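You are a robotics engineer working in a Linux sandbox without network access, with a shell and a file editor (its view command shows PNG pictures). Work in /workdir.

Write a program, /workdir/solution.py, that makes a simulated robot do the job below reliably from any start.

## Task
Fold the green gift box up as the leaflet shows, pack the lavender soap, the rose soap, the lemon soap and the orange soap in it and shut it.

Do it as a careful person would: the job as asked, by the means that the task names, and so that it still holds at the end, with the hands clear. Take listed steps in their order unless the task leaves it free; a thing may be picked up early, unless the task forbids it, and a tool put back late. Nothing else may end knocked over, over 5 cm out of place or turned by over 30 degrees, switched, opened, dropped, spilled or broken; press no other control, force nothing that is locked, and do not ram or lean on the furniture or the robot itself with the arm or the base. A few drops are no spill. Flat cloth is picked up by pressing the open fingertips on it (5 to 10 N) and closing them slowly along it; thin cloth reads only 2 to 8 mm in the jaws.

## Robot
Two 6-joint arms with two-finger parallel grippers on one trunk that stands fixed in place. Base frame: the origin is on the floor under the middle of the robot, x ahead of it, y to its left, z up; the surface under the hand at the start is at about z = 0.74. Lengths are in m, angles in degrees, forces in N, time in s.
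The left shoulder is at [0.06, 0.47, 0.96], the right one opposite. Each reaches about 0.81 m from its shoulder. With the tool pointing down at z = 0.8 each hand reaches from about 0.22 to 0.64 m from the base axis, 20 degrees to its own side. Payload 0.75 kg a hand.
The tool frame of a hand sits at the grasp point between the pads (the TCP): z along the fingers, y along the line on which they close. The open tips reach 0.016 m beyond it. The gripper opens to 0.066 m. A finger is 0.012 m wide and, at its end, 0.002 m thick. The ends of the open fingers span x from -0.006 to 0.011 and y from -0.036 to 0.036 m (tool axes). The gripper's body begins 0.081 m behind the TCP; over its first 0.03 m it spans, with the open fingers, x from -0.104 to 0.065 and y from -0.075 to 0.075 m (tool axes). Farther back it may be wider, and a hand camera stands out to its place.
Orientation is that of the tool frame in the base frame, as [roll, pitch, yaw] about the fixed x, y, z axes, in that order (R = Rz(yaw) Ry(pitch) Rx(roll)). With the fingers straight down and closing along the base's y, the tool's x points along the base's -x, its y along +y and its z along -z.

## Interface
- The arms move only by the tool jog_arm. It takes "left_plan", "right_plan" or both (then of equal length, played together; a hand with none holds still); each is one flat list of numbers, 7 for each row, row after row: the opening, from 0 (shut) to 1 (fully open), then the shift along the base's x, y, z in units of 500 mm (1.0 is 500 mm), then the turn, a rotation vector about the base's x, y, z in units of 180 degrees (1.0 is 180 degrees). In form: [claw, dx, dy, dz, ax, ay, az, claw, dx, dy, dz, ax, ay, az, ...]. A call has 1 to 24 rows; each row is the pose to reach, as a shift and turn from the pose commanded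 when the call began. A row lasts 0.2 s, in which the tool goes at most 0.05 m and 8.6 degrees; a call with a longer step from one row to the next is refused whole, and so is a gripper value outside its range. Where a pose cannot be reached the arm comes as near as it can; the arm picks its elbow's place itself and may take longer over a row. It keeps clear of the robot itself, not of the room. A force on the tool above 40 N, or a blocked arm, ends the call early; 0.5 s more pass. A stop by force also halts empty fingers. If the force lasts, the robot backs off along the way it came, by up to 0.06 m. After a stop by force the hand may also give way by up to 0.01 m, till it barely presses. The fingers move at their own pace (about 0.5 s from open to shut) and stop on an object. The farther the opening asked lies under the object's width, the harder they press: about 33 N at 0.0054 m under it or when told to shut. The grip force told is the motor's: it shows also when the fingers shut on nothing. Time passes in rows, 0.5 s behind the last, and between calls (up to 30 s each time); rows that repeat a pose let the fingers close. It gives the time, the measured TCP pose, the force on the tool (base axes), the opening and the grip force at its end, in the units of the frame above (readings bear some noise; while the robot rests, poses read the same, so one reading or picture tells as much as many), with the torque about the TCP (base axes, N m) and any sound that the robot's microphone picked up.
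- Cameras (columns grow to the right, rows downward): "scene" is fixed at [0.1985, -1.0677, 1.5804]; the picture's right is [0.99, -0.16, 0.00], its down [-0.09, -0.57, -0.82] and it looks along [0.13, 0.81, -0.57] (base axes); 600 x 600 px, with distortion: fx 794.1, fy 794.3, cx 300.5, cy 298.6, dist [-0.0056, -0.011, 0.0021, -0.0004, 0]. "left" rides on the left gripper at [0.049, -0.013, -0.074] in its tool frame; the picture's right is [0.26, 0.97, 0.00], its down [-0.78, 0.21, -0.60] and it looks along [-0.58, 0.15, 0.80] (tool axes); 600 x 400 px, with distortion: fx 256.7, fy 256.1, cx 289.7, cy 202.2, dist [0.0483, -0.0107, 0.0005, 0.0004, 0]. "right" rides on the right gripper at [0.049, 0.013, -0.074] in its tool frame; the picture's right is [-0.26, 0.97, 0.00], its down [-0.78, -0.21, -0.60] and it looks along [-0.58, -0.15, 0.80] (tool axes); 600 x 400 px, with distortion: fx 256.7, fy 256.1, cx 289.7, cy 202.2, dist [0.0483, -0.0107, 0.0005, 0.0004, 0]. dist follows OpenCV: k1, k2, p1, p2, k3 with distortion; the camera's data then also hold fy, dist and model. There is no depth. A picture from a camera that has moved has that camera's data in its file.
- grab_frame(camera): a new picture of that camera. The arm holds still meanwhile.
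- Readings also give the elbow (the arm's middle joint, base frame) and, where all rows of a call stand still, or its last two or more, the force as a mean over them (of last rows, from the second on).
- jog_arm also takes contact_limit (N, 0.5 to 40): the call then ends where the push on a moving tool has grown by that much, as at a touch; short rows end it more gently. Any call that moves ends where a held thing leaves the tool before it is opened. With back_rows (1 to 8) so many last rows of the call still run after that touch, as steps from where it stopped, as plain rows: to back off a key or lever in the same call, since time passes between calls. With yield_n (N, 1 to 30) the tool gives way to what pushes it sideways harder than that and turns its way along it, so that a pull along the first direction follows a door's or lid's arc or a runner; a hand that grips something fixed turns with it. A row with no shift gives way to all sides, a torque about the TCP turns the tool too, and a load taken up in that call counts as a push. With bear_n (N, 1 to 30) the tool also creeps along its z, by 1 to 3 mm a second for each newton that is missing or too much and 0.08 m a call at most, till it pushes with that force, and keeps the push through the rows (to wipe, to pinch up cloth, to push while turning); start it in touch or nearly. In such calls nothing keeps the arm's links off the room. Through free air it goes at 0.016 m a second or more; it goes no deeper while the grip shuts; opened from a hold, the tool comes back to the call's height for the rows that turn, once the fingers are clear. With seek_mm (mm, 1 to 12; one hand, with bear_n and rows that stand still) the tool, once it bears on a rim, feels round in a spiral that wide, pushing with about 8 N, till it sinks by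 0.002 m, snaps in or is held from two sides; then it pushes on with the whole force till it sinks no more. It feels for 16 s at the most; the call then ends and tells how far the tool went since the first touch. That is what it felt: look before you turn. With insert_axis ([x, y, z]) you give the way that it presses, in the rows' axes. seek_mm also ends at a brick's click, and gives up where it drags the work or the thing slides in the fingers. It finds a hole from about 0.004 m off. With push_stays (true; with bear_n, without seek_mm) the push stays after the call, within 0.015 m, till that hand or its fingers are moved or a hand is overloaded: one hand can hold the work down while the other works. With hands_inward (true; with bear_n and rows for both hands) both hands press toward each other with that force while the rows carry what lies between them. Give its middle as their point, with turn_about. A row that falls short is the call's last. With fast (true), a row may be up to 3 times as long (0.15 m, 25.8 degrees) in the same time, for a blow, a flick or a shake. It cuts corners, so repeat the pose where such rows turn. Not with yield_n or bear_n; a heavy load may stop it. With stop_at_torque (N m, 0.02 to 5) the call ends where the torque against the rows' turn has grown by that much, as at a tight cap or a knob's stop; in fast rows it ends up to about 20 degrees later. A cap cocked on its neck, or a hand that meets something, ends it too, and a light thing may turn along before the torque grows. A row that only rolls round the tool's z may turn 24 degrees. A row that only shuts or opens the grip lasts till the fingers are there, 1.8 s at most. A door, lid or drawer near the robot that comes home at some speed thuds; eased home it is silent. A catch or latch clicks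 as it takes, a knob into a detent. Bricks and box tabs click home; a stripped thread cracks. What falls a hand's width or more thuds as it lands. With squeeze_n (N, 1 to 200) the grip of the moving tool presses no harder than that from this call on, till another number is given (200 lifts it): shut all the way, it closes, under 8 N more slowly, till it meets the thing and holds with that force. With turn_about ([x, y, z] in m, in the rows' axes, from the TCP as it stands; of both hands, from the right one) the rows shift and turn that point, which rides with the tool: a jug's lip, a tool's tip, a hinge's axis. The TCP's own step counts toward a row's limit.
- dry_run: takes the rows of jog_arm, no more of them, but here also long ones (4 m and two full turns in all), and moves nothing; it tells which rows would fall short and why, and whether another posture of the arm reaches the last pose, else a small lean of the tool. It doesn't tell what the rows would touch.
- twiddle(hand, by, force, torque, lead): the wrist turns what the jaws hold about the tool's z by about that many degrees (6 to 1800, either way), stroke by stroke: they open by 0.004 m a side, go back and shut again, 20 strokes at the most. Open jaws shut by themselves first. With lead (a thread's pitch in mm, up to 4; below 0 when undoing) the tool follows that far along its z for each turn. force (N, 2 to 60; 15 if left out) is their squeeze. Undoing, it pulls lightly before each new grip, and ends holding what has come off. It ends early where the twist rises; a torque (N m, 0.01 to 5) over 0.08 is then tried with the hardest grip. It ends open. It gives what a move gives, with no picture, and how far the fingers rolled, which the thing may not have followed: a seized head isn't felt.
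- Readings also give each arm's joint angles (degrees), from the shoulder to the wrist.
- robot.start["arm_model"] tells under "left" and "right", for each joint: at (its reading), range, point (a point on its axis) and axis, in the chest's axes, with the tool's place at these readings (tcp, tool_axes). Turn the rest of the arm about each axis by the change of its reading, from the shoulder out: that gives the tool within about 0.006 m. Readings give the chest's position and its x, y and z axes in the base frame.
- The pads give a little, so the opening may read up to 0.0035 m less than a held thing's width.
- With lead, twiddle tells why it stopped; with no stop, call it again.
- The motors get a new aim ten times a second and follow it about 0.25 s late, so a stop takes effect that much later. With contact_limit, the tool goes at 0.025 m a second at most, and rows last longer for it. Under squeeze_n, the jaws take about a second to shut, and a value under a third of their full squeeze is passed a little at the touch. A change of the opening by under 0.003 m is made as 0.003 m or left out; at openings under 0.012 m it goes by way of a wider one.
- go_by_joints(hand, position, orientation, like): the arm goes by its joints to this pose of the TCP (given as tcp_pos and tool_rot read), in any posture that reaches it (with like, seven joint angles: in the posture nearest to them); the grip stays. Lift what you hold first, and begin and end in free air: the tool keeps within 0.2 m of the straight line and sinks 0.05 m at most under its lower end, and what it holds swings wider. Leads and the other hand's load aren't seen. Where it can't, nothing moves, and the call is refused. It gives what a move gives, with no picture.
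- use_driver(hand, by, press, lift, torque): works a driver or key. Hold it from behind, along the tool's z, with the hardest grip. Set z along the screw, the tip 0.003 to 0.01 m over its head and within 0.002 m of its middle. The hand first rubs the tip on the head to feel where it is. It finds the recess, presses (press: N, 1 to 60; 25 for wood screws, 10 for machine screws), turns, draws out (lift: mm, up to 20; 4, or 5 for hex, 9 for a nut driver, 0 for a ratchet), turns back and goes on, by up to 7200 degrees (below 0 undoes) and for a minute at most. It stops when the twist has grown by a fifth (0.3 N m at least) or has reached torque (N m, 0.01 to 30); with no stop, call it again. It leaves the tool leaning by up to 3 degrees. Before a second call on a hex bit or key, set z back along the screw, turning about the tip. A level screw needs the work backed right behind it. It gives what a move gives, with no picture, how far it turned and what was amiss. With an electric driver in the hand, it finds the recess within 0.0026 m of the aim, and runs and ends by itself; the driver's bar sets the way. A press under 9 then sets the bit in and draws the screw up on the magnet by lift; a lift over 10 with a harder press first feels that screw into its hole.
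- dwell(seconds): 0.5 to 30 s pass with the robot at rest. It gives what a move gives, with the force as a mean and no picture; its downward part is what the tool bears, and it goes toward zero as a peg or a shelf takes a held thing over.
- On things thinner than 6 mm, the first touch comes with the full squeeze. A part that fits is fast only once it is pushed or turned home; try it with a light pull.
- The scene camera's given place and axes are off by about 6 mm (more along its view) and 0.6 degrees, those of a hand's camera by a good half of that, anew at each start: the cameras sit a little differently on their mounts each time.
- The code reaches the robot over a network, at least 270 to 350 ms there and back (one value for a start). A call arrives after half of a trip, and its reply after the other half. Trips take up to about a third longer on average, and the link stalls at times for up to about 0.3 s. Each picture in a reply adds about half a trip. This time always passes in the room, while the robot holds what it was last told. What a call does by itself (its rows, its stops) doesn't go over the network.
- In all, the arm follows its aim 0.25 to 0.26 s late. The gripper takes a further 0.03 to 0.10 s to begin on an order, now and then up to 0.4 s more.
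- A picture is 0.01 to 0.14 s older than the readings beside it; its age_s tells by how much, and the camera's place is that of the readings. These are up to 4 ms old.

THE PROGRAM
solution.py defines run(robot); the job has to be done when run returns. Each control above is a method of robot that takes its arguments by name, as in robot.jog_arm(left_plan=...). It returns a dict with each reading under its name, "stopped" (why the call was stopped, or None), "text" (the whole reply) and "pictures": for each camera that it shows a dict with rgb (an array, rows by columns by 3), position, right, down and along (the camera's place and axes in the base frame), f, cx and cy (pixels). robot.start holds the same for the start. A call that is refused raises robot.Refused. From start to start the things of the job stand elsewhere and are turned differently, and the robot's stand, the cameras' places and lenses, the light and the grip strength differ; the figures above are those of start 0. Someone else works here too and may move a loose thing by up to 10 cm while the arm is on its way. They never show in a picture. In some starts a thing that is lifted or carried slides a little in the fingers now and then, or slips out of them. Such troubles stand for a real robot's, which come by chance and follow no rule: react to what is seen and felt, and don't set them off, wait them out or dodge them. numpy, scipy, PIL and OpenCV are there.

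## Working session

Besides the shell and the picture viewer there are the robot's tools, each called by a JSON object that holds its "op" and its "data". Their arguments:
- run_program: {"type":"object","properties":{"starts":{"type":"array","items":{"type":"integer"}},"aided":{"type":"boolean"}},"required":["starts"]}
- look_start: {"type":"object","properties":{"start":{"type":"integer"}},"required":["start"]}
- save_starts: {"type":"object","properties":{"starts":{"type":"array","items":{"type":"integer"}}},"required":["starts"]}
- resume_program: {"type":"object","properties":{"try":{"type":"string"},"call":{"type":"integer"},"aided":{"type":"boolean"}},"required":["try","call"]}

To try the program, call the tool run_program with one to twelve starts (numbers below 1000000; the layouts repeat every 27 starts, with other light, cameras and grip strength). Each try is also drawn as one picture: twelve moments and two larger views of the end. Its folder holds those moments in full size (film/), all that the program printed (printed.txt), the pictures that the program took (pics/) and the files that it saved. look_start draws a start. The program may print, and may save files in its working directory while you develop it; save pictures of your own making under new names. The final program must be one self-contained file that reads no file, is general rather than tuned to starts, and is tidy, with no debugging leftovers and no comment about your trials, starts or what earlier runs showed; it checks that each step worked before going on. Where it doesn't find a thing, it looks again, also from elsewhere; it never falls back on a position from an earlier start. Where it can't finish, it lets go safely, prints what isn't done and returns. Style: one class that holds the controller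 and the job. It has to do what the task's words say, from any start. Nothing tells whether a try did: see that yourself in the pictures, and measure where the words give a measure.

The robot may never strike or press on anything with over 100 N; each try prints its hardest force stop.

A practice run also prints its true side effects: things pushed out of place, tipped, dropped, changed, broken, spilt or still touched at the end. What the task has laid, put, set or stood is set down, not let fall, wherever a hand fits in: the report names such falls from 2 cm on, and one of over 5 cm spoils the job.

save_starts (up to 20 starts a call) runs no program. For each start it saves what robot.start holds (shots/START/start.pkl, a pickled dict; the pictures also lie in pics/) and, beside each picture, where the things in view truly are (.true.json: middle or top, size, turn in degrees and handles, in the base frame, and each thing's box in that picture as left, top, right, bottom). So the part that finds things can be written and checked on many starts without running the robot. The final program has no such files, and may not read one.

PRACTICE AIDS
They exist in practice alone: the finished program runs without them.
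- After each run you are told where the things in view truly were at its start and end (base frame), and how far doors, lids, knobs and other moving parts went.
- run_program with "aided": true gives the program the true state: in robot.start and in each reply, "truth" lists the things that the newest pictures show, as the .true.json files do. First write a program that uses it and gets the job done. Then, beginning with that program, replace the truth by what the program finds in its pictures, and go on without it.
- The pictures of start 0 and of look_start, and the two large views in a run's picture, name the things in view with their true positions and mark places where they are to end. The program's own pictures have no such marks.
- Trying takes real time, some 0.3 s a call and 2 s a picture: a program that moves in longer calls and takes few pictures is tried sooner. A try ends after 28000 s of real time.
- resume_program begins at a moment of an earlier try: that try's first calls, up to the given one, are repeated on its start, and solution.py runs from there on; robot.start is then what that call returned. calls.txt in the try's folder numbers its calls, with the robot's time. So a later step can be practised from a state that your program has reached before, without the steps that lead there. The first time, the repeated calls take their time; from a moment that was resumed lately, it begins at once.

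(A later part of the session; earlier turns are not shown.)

View /workdir/dev/m1.png

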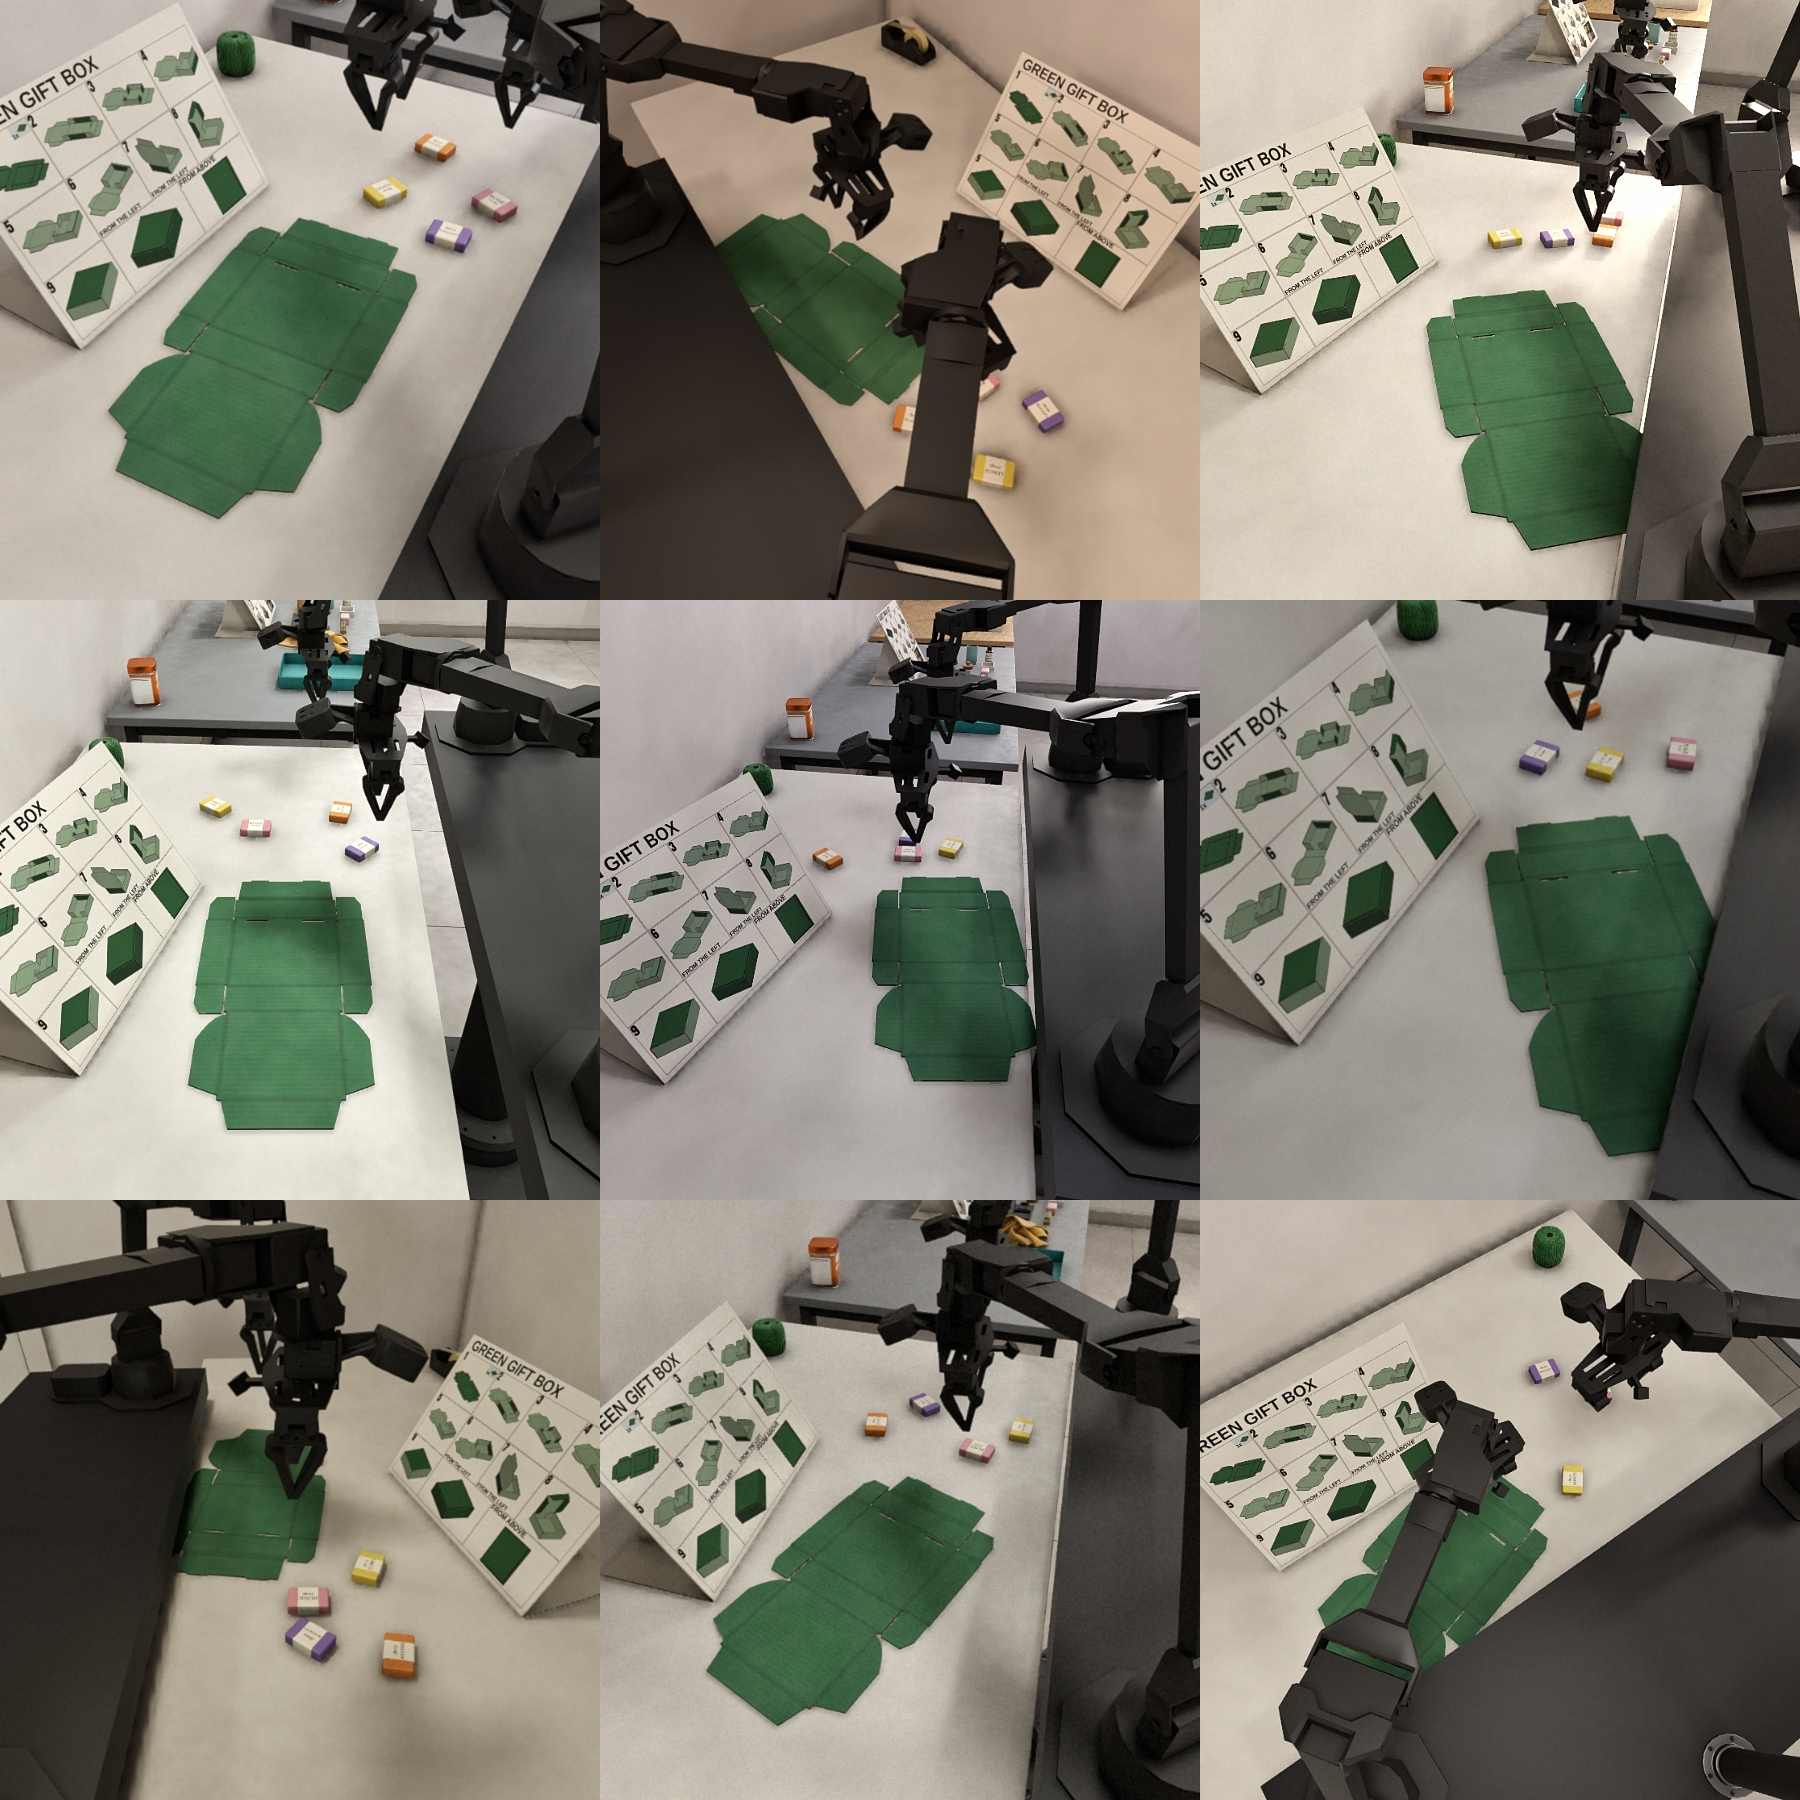

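View /workdir/dev/m2.png

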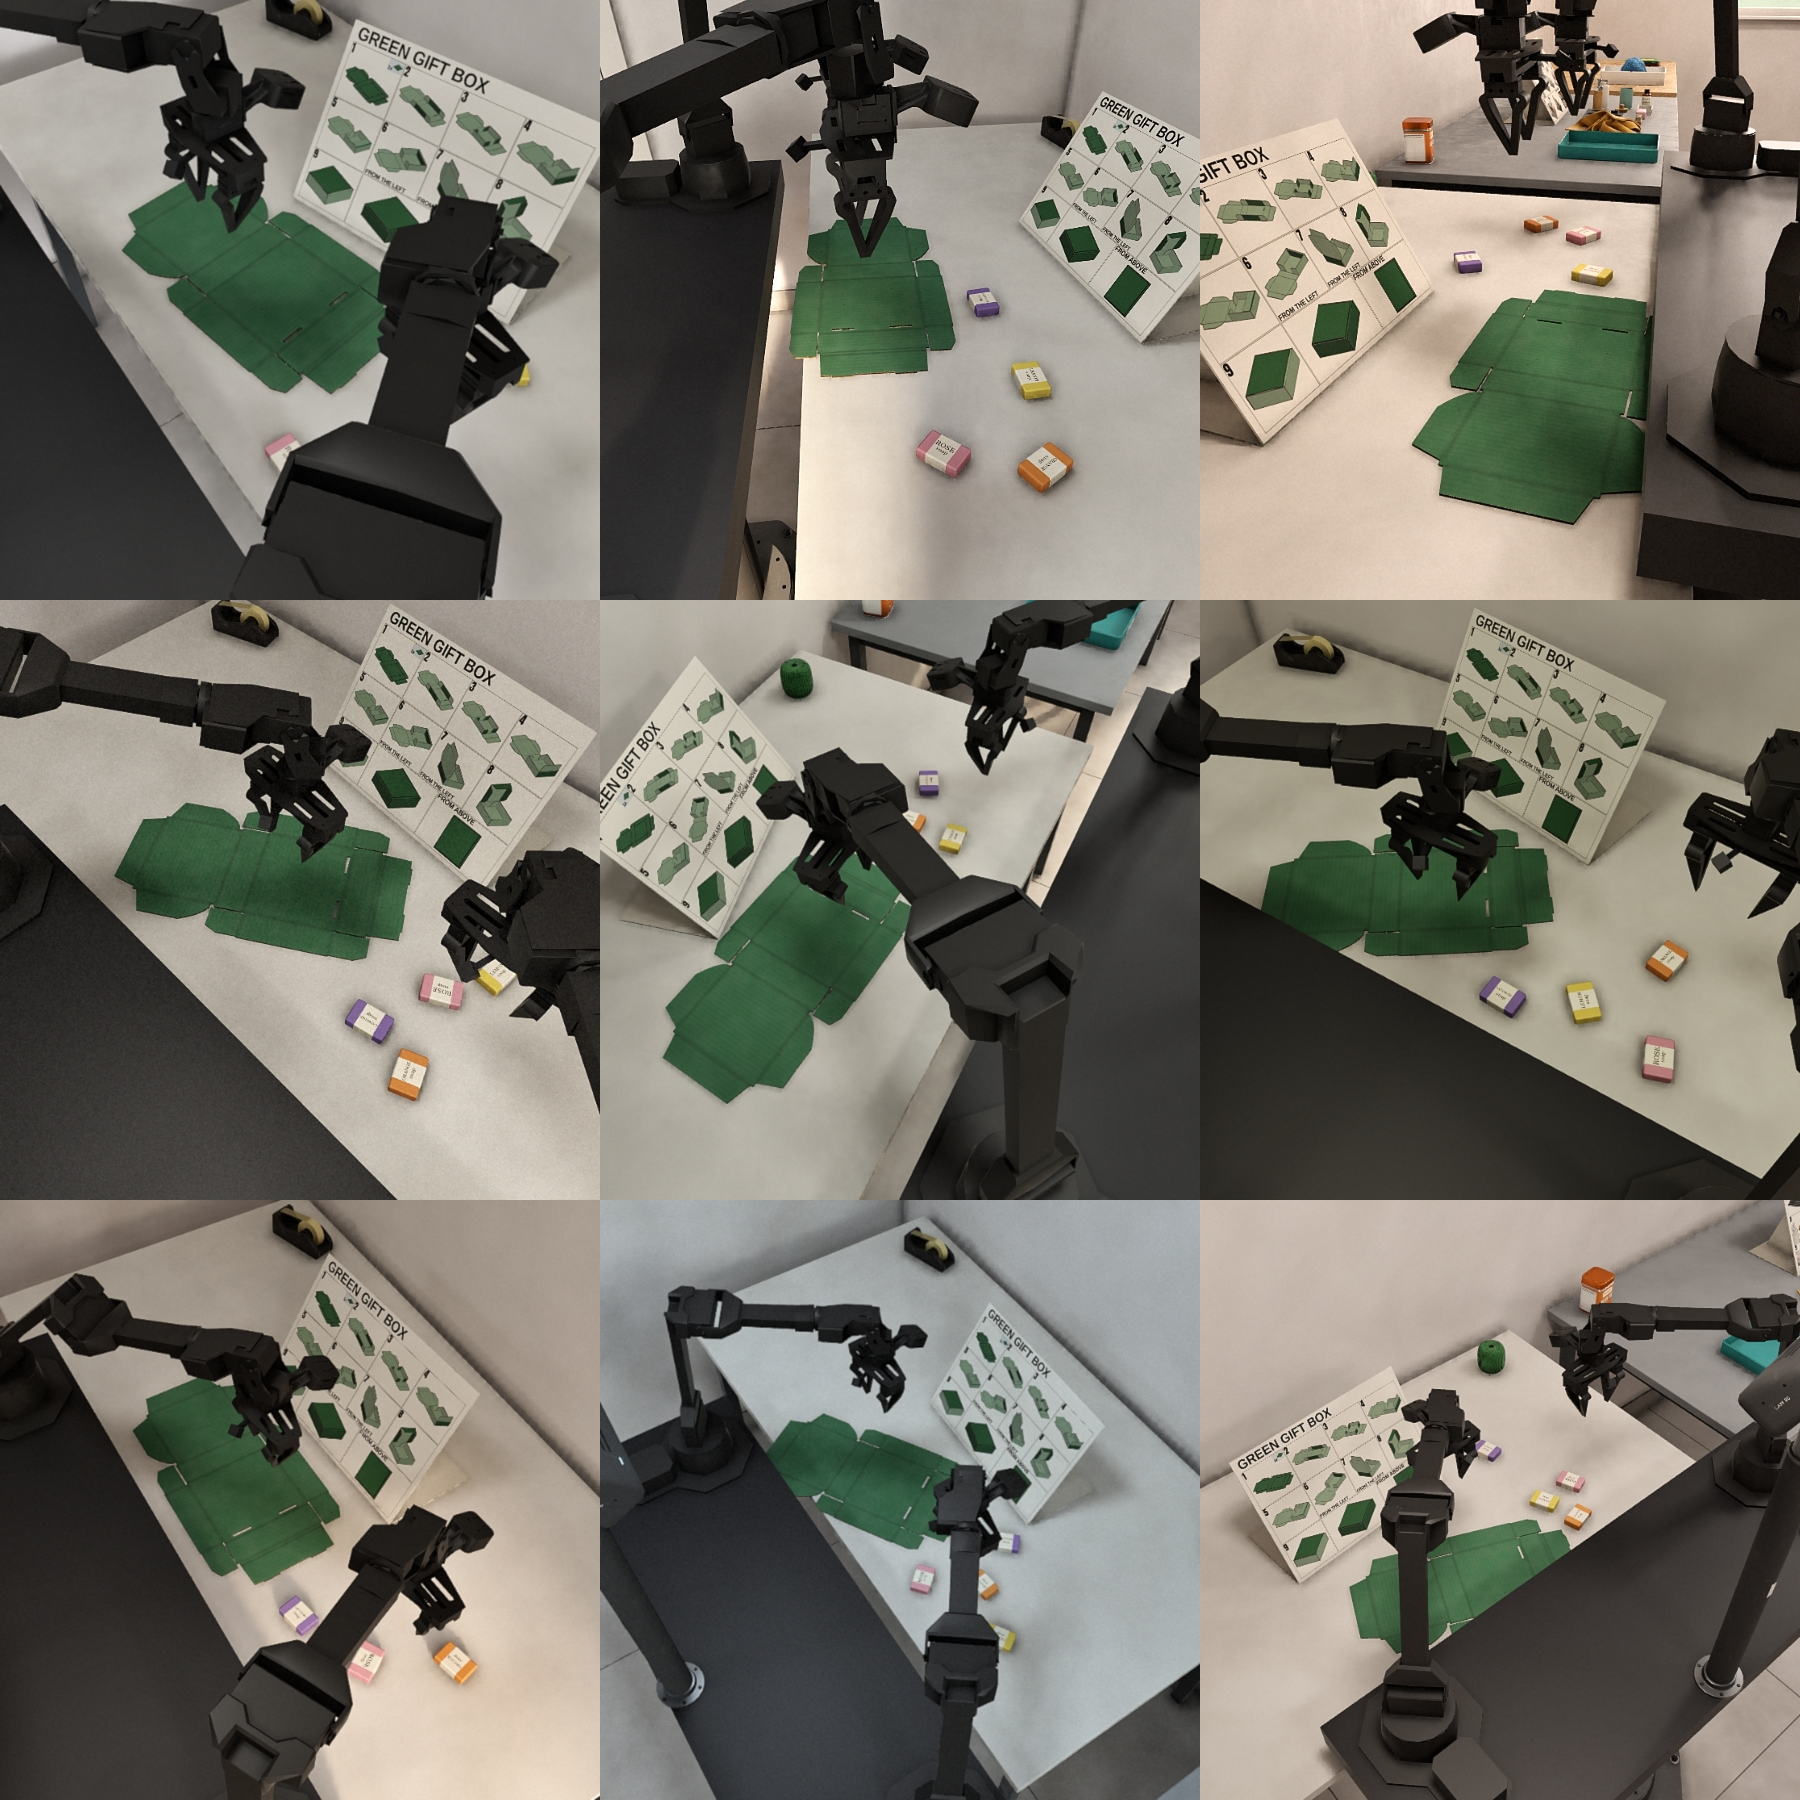

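```bash
cd /workdir; cat > dev/base.py <<'E'
import numpy as np, cv2, json, time
from scipy.spatial.transform import Rotation as Rot, Slerp
def rpy(r): return Rot.from_euler('xyz', r, degrees=True).as_matrix()
def Rx(a): return Rot.from_euler('x', a, degrees=True).as_matrix()
def Ry(a): return Rot.from_euler('y', a, degrees=True).as_matrix()
def Rz(a): return Rot.from_euler('z', a, degrees=True).as_matrix()
DOWN=np.diag([-1.,1,-1])
class B:
    def __init__(s, robot):
        s.r=robot; s.last=robot.start
        s.p={h:np.array(robot.start[h+'_tcp_pos']) for h in ('left','right')}
        s.R={h:rpy(robot.start[h+'_tool_rot']) for h in ('left','right')}
        s.g={'left':1.,'right':1.}
    def move(s,h,p=None,R=None,g=None,step=0.04,**kw):
        p=s.p[h] if p is None else np.array(p,float); R=s.R[h] if R is None else R; g=s.g[h] if g is None else g
        d=p-s.p[h]; w=Rot.from_matrix(R@s.R[h].T).as_rotvec()
        n=int(max(1,np.ceil(np.linalg.norm(d)/step),np.ceil(np.degrees(np.linalg.norm(w))/8)))
        done=0
        while done<n:
            k=min(24,n-done); rows=[]
            for i in range(1,k+1): rows+=[g,*(d*i/n/0.5),*(w*i/n/np.pi)]
            s.last=s.r.jog_arm(**{h+'_plan':[float(x) for x in rows]},**kw); done+=k
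        s.p[h]=p; s.R[h]=R; s.g[h]=g
        return s.last
    def show(s,h,tag=''):
        l=s.last
        print(tag,h,'t',l['time_s'],'cmd',s.p[h].round(4),'pos',l[h+'_tcp_pos'],'rot',l[h+'_tool_rot'],'F',l[h+'_wrist_force'],'w',l[h+'_width'],l['stopped'])
E
cat > dev/e1.py <<'E'
def run(robot):
    b=B(robot)
    print(json.dumps(robot.start.get('truth')))
    r=b.move('right',[0.35,-0.3,1.0],DOWN)
    print(r['text']); print(r.keys(), r['pictures'].keys())
    for (x,y,z,pit) in [(0.55,0.26,0.99,-15),(0.55,0.14,0.99,-15),(0.55,0.02,0.99,-15),(0.51,0.02,0.91,-15),(0.51,0.14,0.91,-15),(0.51,0.26,0.91,-15)]:
        b.move('left',[x,y,z],Ry(pit)@DOWN); b.show('left')
        r=robot.grab_frame(camera='left')
    print(r['text'])
    b.move('left',[0.4,0.2,1.0],DOWN)
    for y in (0.35,0.2,0.05):
        b.move('left',[0.36,y,0.92],Ry(30)@DOWN); b.show('left')
        r=robot.grab_frame(camera='left')
        print(json.dumps(r.get('truth')))
    b.move('left',[0.3,0.5,1.05],DOWN)
    b.move('right',[0.3,-0.5,1.05],DOWN)
    r=robot.grab_frame(camera='scene')
    print(json.dumps(r.get('truth')))
E
cat dev/base.py dev/e1.py > solution.py
```

```text
(no output)
```

{"op": "run_program", "data": {"starts": [24], "aided": true}}

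```text
start 24: the program ran to its end; ended at 28 s after 23 calls; force stops 0; side effects: none; picture: runs/003_start24/film.png
truly, at the start (base frame, m): green gift box middle [0.361, 0.116, 0.741], turned 0.0 degrees; lavender soap middle [0.313, -0.154, 0.749], turned -79.0 degrees; green gift box inside top [0.361, 0.117, 0.743], turned 0.0 degrees; rose soap middle [0.366, -0.28, 0.749], turned -150.0 degrees; lemon soap middle [0.471, -0.175, 0.749], turned 2.0 degrees; orange soap middle [0.49, -0.354, 0.749], turned 103.0 degrees; green gift box front wall middle [0.361, 0.015, 0.741], turned to -0.0 degrees (shut 90.0, open 0.0); green gift box wall top middle [0.361, -0.012, 0.741], turned to -0.0 degrees (shut 90.0, open 0.0); green gift box inner wall middle [0.361, -0.039, 0.741], turned to 0.0 degrees (shut 90.0, open 0.0); green gift box left front ear middle [0.25, 0.013, 0.741], turned to -0.0 degrees (shut 90.0, open 0.0); green gift box right front ear middle [0.471, 0.014, 0.741], turned to -0.0 degrees (shut 90.0, open 0.0); green gift box left side middle [0.25, 0.116, 0.741], turned to 0.0 degrees (shut 90.0, open 0.0); green gift box right side middle [0.471, 0.116, 0.741], turned to 0.0 degrees (shut 90.0, open 0.0); green gift box back wall middle [0.36, 0.217, 0.741], turned to -0.0 degrees (shut 90.0, open 0.0); green gift box left back ear middle [0.25, 0.216, 0.741], turned to 0.0 degrees (shut 90.0, open 0.0); leaflet middle [0.633, 0.138, 0.873], turned -87.0 degrees
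truly, at the end (base frame, m): green gift box middle [0.361, 0.116, 0.741], turned 0.0 degrees; lavender soap middle [0.313, -0.154, 0.749], turned -79.0 degrees; green gift box inside top [0.361, 0.117, 0.743], turned 0.0 degrees; rose soap middle [0.366, -0.28, 0.749], turned -150.0 degrees; lemon soap middle [0.471, -0.175, 0.749], turned 2.0 degrees; orange soap middle [0.49, -0.354, 0.749], turned 103.0 degrees; green gift box lid flap middle [0.36, 0.403, 0.741], turned to 0.0 degrees (shut 90.0, open 0.0); green gift box left lid wing middle [0.26, 0.315, 0.741], turned to 0.0 degrees (shut 90.0, open 0.0); green gift box lid middle [0.36, 0.312, 0.741], turned to 0.0 degrees (shut 90.0, open 0.0)
truly, parts that move: green gift box front wall turns from 90 (shut) to 0 (open) degrees: -0 at the start, -0 to -0 on the way, -0 at the end; green gift box wall top turns from 90 (shut) to 0 (open) degrees: -0 at the start, -0 to -0 on the way, -0 at the end; green gift box inner wall turns from 90 (shut) to 0 (open) degrees: 0 at the start, 0 to 0 on the way, 0 at the end; green gift box left front ear turns from 90 (shut) to 0 (open) degrees: -0 at the start, -0 to -0 on the way, -0 at the end; green gift box right front ear turns from 90 (shut) to 0 (open) degrees: -0 at the start, -0 to -0 on the way, -0 at the end; green gift box left side turns from 90 (shut) to 0 (open) degrees: 0 at the start, 0 to 0 on the way, 0 at the end; green gift box right side turns from 90 (shut) to 0 (open) degrees: 0 at the start, 0 to 0 on the way, 0 at the end; green gift box back wall turns from 90 (shut) to 0 (open) degrees: -0 at the start, -0 to -0 on the way, -0 at the end
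": 0.0, "shut_open": [90.0, 0.0]}, {"name": "green gift box right back ear", "centre": [0.471, 0.216, 0.741], "handles": [[0.467, 0.237, 0.741]], "moves": "turns", "axis": [1.0, 0.0, 0.0], "pivot": [0.472, 0.189, 0.741], "now": 0.0, "shut_open": [90.0, 0.0]}, {"name": "green gift box wall top", "centre": [0.361, -0.012, 0.741], "moves": "turns", "axis": [-1.0, 0.0, 0.0], "pivot": [0.361, -0.009, 0.741], "now": -0.0, "shut_open": [90.0, 0.0]}, {"name": "green gift box left front ear", "centre": [0.25, 0.013, 0.741], "handles": [[0.26, -0.01, 0.741]], "moves": "turns", "axis": [-1.0, 0.0, 0.0], "pivot": [0.249, 0.042, 0.741], "now": -0.0, "shut_open": [90.0, 0.0]}, {"name": "green gift box lid", "centre": [0.36, 0.312, 0.741], "moves": "turns", "axis": [1.0, 0.0, 0.0], "pivot": [0.36, 0.24, 0.741], "now": 0.0, "shut_open": [90.0, 0.0]}, {"name": "green gift box right front ear", "centre": [0.471, 0.014, 0.741], "handles": [[0.467, -0.009, 0.741]], "moves": "turns", "axis": [-1.0, 0.0, 0.0], "pivot": [0.472, 0.043, 0.741], "now": -0.0, "shut_open": [90.0, 0.0]}]
[{"name": "green gift box", "centre": [0.361, 0.116, 0.741], "size": [0.173, 0.153, 0.003], "yaw": 0.0, "tilt": 0, "foot_top_z": [0.74, 0.743]}, {"name": "lavender soap", "centre": [0.313, -0.154, 0.749], "size": [0.06, 0.04, 0.018], "yaw": -79.0, "tilt": 0, "foot_top_z": [0.74, 0.758]}, {"name": "green gift box inside", "top": [0.361, 0.117, 0.743], "size": [0.146, 0.116], "yaw": 0.0}, {"name": "rose soap", "centre": [0.366, -0.28, 0.749], "size": [0.06, 0.04, 0.018], "yaw": -150.0, "tilt": 0, "foot_top_z": [0.74, 0.758]}, {"name": "lemon soap", "centre": [0.471, -0.175, 0.749], "size": [0.06, 0.04, 0.018], "yaw": 2.0, "tilt": 0, "foot_top_z": [0.74, 0.758]}, {"name": "orange soap", "centre": [0.49, -0.354, 0.749],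 "size": [0.06, 0.04, 0.018], "yaw": 103.0, "tilt": 0, "foot_top_z": [0.74, 0.758]}, {"name": "green gift box lid flap", "centre": [0.36, 0.403, 0.741], "handles": [[0.36, 0.415, 0.741]], "moves": "turns", "axis": [1.0, 0.0, 0.0], "pivot": [0.36, 0.383, 0.741], "now": 0.0, "shut_open": [90.0, 0.0]}, {"name": "green gift box left lid wing", "centre": [0.26, 0.315, 0.741], "handles": [[0.246, 0.326, 0.741]], "moves": "turns", "axis": [0.0, 1.0, 0.0], "pivot": [0.278, 0.312, 0.741], "now": 0.0, "shut_open": [90.0, 0.0]}, {"name": "green gift box lid", "centre": [0.36, 0.312, 0.741], "moves": "turns", "axis": [1.0, 0.0, 0.0], "pivot": [0.36, 0.24, 0.741], "now": 0.0, "shut_open": [90.0, 0.0]}]
```

```bash
cd /workdir; ls runs/003_start24 runs/003_start24/*/; cat runs/003_start24/calls.txt | cut -c1-200; grep -v '^\[{' runs/003_start24/printed.txt | cut -c1-400; grep '^\[{' runs/003_start24/printed.txt | python3 -c "
import sys,json
T={}
for l in sys.stdin:
    for t in json.loads(l): T[t['name']]=t
for t in T.values(): 
    if 'gift' in t['name']: print({k:v for k,v in t.items() if k in('name','centre','pivot','axis','handles')})"
```

```text
runs/003_start24:
calls.txt
film
film.png
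pics
printed.txt
solution.py

runs/003_start24/film/:
00_0s.png
01_6s.png
02_6s.png
03_11s.png
04_11s.png
05_17s.png
06_17s.png
07_26s.png
08_26s.png
09_28s.png
10_28s.png
11_28s.png

runs/003_start24/pics/:
000_left.json
000_left.png
000_right.json
000_right.png
000_scene.json
000_scene.png
003_left.json
003_left.png
006_left.json
006_left.png
008_left.json
008_left.png
010_left.json
010_left.png
013_left.json
013_left.png
015_left.json
015_left.png
019_left.json
019_left.png
021_left.json
021_left.png
023_left.json
023_left.png
027_scene.json
027_scene.png
1 1.1 s jog_arm
2 3.6 s jog_arm
3 3.9 s grab_frame
4 5.5 s jog_arm
5 6.0 s grab_frame
6 7.4 s jog_arm
7 7.7 s grab_frame
8 9.5 s jog_arm
9 9.8 s grab_frame
10 11.4 s jog_arm
11 11.8 s grab_frame
12 13.5 s jog_arm
13 13.8 s grab_frame
14 15.6 s jog_arm
15 17.5 s jog_arm
16 17.8 s grab_frame
17 19.6 s jog_arm
18 20.0 s grab_frame
19 21.8 s jog_arm
20 22.1 s grab_frame
21 25.6 s jog_arm
22 27.6 s jog_arm
23 27.9 s grab_frame
time_s: 1.1
left_tcp_pos: [0.3544, 0.0168, 1.0102]
left_tool_rot: [179.1, -0.5, -180.0]
left_wrist_force: [0.0, 0.6, 0.7]
left_ft_torque: [0.0, 0.06, -0.01]
left_width: 0.066
left_gripper_force: 0.1
left_joint angles: [57.0, 45.3, 0.0, 29.0, -0.1, 106.7, 56.9]
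left_elbow: [0.199, 0.256, 1.129]
right_tcp_pos: [0.3552, -0.2987, 0.9957]
right_tool_rot: [-179.7, -0.5, 179.9]
right_wrist_force: [7.2, 4.4, 0.3]
right_ft_torque: [0.11, -0.13, 0.04]
right_width: 0.066
right_gripper_force: 0.1
right_joint angles: [30.2, -1.7, 0.0, 104.4, 0.0, 77.8, 30.2]
right_elbow: [0.104, -0.444, 1.2621]
right joints allow a turn about the tool's z of: [140.0, -200.0]
chest position: [-0.0001, 0.0002, 0.9599]
chest axes: [[1.0, 0.0, 0.0], [0.0, 1.0, 0.0], [0.0, 0.0, 1.0]]
dict_keys(['stopped', 'text', 'time_s', 'left_tcp_pos', 'left_tool_rot', 'left_wrist_force', 'left_ft_torque', 'left_width', 'left_gripper_force', 'left_joint angles', 'left_elbow', 'right_tcp_pos', 'right_tool_rot', 'right_wrist_force', 'right_ft_torque', 'right_width', 'right_gripper_force', 'right_joint angles', 'right_elbow', "right joints allow a turn about the tool's z of", 'chest position',
 left t 3.6 cmd [0.55 0.26 0.99] pos [0.5482, 0.2599, 0.9808] rot [-179.7, 13.4, -180.0] F [11.0, -4.5, 2.0] w 0.066 None
 left t 5.5 cmd [0.55 0.14 0.99] pos [0.5474, 0.1429, 0.9932] rot [-179.1, 14.5, 179.9] F [-13.4, 9.2, -5.1] w 0.066 None
 left t 7.4 cmd [0.55 0.02 0.99] pos [0.5468, 0.1128, 0.992] rot [-179.2, 14.7, 179.9] F [-4.2, 3.4, 0.2] w 0.066 None
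 left t 9.5 cmd [0.51 0.02 0.91] pos [0.5068, 0.1141, 0.8949] rot [179.4, 13.2, 179.8] F [11.6, -9.4, -0.5] w 0.066 None
 left t 11.4 cmd [0.51 0.14 0.91] pos [0.5056, 0.2294, 0.9004] rot [179.9, 13.5, -180.0] F [9.1, -6.1, -0.8] w 0.066 None
 left t 13.5 cmd [0.51 0.26 0.91] pos [0.5056, 0.3505, 0.905] rot [-179.3, 13.4, -179.9] F [9.0, -3.3, -0.7] w 0.066 None
taken
 left t 17.5 cmd [0.36 0.35 0.92] pos [0.3602, 0.438, 0.9319] rot [-178.6, -28.6, 180.0] F [1.6, -1.3, 2.3] w 0.066 None
 left t 19.6 cmd [0.36 0.2  0.92] pos [0.3563, 0.2943, 0.9286] rot [-179.1, -29.8, -179.7] F [-8.2, 3.5, -1.7] w 0.066 None
 left t 21.8 cmd [0.36 0.05 0.92] pos [0.3571, 0.144, 0.9274] rot [-179.4, -29.8, -179.5] F [-8.7, 6.7, -1.2] w 0.066 None
{'name': 'green gift box', 'centre': [0.361, 0.116, 0.741]}
{'name': 'green gift box inside'}
{'name': 'green gift box front wall', 'centre': [0.361, 0.015, 0.741], 'axis': [-1.0, 0.0, 0.0], 'pivot': [0.361, 0.039, 0.741]}
{'name': 'green gift box wall top', 'centre': [0.361, -0.012, 0.741], 'axis': [-1.0, 0.0, 0.0], 'pivot': [0.361, -0.009, 0.741]}
{'name': 'green gift box inner wall', 'centre': [0.361, -0.039, 0.741], 'handles': [[0.361, -0.055, 0.741]], 'axis': [-1.0, 0.0, 0.0], 'pivot': [0.361, -0.016, 0.741]}
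{'name': 'green gift box left front ear', 'centre': [0.25, 0.013, 0.741], 'handles': [[0.26, -0.01, 0.741]], 'axis': [-1.0, 0.0, 0.0], 'pivot': [0.249, 0.042, 0.741]}
{'name': 'green gift box right front ear', 'centre': [0.471, 0.014, 0.741], 'handles': [[0.467, -0.009, 0.741]], 'axis': [-1.0, 0.0, 0.0], 'pivot': [0.472, 0.043, 0.741]}
{'name': 'green gift box left side', 'centre': [0.25, 0.116, 0.741], 'axis': [0.0, 1.0, 0.0], 'pivot': [0.274, 0.116, 0.741]}
{'name': 'green gift box right side', 'centre': [0.471, 0.116, 0.741], 'axis': [0.0, -1.0, 0.0], 'pivot': [0.447, 0.116, 0.741]}
{'name': 'green gift box back wall', 'centre': [0.36, 0.217, 0.741], 'axis': [1.0, 0.0, 0.0], 'pivot': [0.36, 0.192, 0.741]}
{'name': 'green gift box left back ear', 'centre': [0.25, 0.216, 0.741], 'handles': [[0.259, 0.236, 0.741]], 'axis': [1.0, 0.0, 0.0], 'pivot': [0.249, 0.189, 0.741]}
{'name': 'green gift box lid flap', 'centre': [0.36, 0.403, 0.741], 'handles': [[0.36, 0.415, 0.741]], 'axis': [1.0, 0.0, 0.0], 'pivot': [0.36, 0.383, 0.741]}
{'name': 'green gift box lid', 'centre': [0.36, 0.312, 0.741], 'axis': [1.0, 0.0, 0.0], 'pivot': [0.36, 0.24, 0.741]}
{'name': 'green gift box left lid wing', 'centre': [0.26, 0.315, 0.741], 'handles': [[0.246, 0.326, 0.741]], 'axis': [0.0, 1.0, 0.0], 'pivot': [0.278, 0.312, 0.741]}
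{'name': 'green gift box right lid wing', 'centre': [0.46, 0.315, 0.741], 'handles': [[0.474, 0.326, 0.741]], 'axis': [0.0, -1.0, 0.0], 'pivot': [0.442, 0.312, 0.741]}
{'name': 'green gift box right back ear', 'centre': [0.471, 0.216, 0.741], 'handles': [[0.467, 0.237, 0.741]], 'axis': [1.0, 0.0, 0.0], 'pivot': [0.472, 0.189, 0.741]}
```

```bash
cd /workdir; python3 -c "
from PIL import Image
im=Image.new('RGB',(1800,1200))
for i,n in enumerate(['003','006','010','013']):
    im.paste(Image.open(f'runs/003_start24/pics/{n}_left.png').rotate(180).resize((900,600),Image.LANCZOS),((i%2)*900,(i//2)*600))
im.save('dev/v.png')
"
```

```text
(no output)
```

View /workdir/dev/v.png

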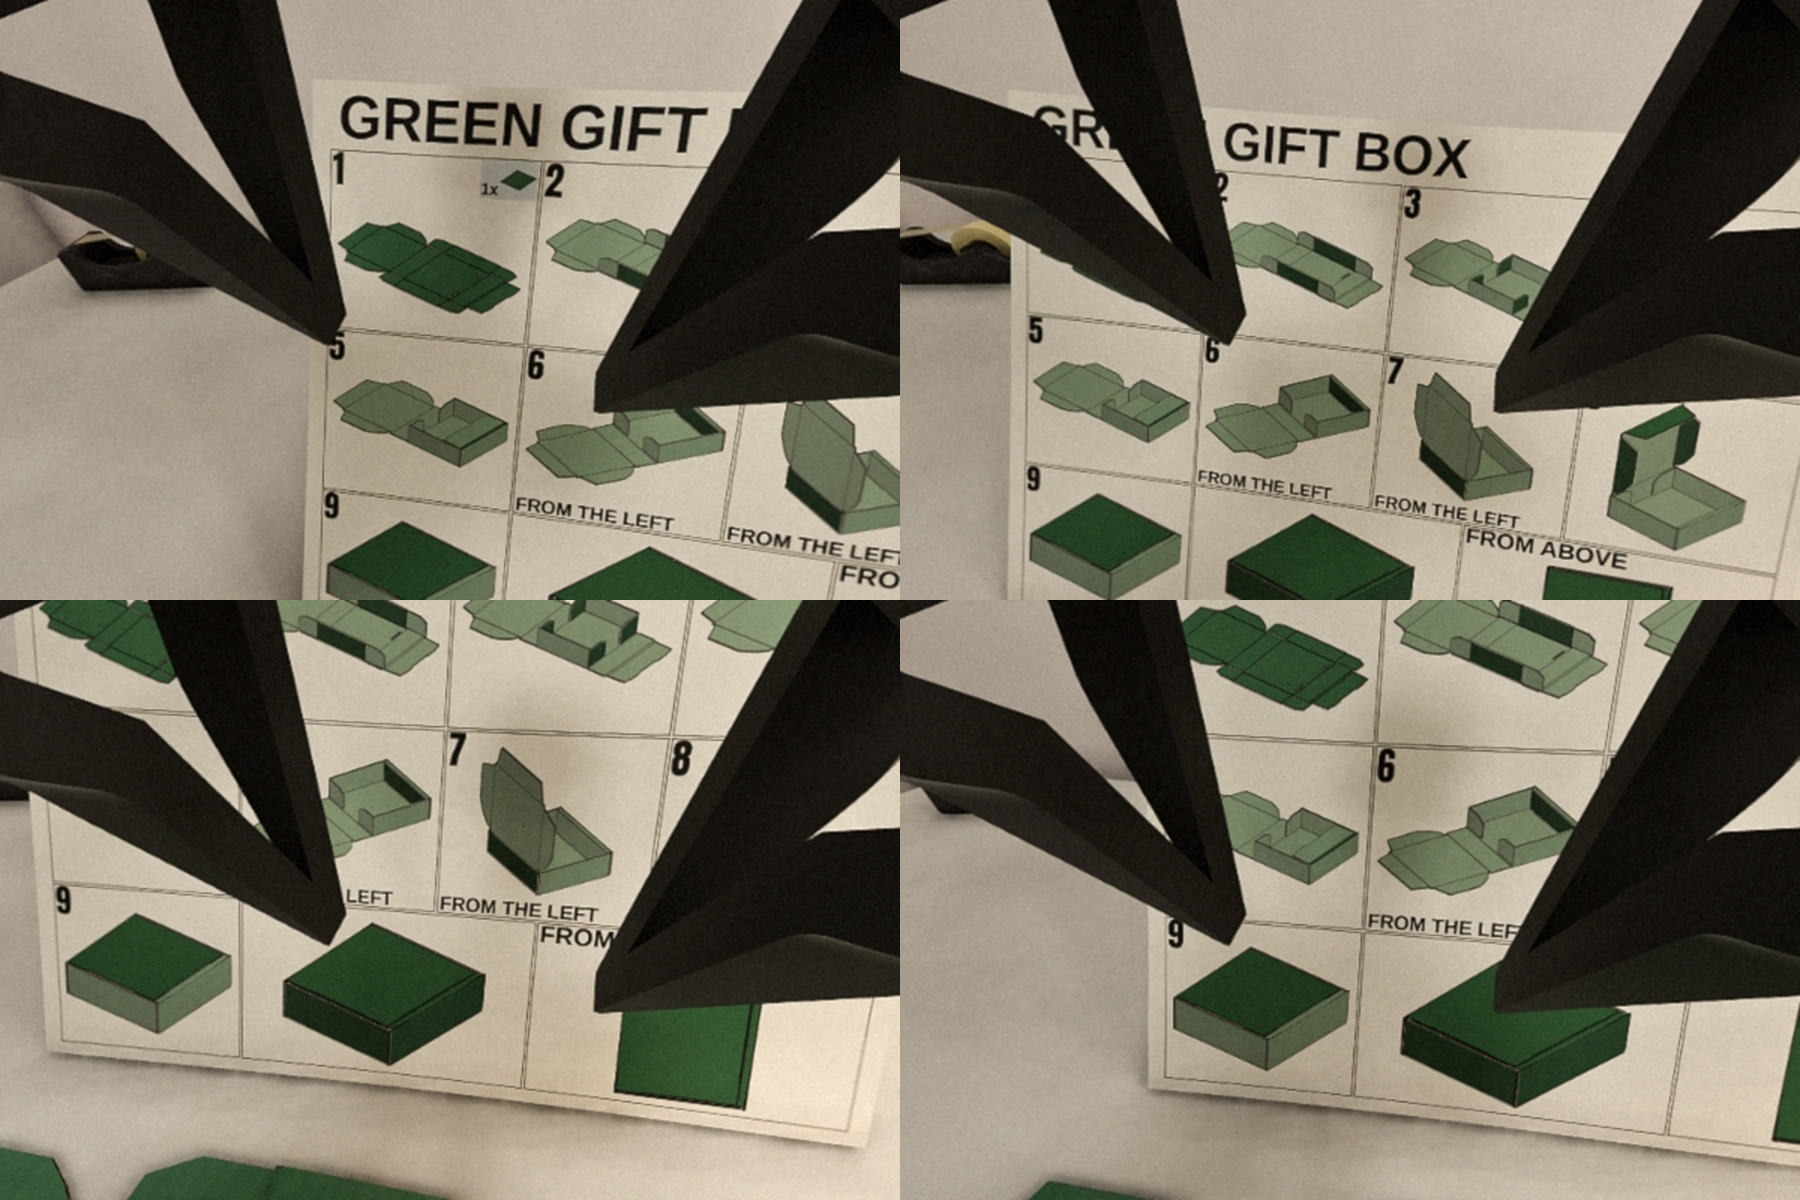

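```bash
cd /workdir; cat > dev/util.py <<'E'
import numpy as np, cv2, json, pickle
from PIL import Image
def load(path):
    c=json.load(open(path+'.json')); c={k:(np.array(v) if isinstance(v,list) else v) for k,v in c.items()}
    c['rgb']=np.array(Image.open(path+'.png').convert('RGB')); return c
def proj(c,P):
    d=np.asarray(P,float)-c['position']; z=d@c['along']; x=d@c['right']/z; y=d@c['down']/z
    k1,k2,p1,p2,k3=c['dist']; r2=x*x+y*y; f=1+k1*r2+k2*r2*r2+k3*r2**3
    xd=x*f+2*p1*x*y+p2*(r2+2*x*x); yd=y*f+p1*(r2+2*y*y)+2*p2*x*y
    return np.stack([c['f']*xd+c['cx'],c['fy']*yd+c['cy']],-1)
def ortho(c,ctr,yaw,xr,yr,res,z=0.743):
    xs=np.arange(xr[0],xr[1],res); ys=np.arange(yr[1],yr[0],-res); X,Y=np.meshgrid(xs,ys)
    a=np.radians(yaw); P=np.stack([ctr[0]+X*np.cos(a)-Y*np.sin(a),ctr[1]+X*np.sin(a)+Y*np.cos(a),0*X+z],-1)
    uv=proj(c,P).astype(np.float32)
    return cv2.remap(c['rgb'],uv[...,0],uv[...,1],cv2.INTER_CUBIC)
E
python3 - <<'E'
import sys; sys.path.insert(0,'dev')
from util import *
ims=[ortho(load('runs/003_start24/pics/'+n),(0.361,0.116),0,(-.16,.16),(-.21,.34),0.0005) for n in ('027_scene','021_left','023_left')]
Image.fromarray(np.hstack(ims)).save('dev/v.png')
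E
```

```text
(no output)
```

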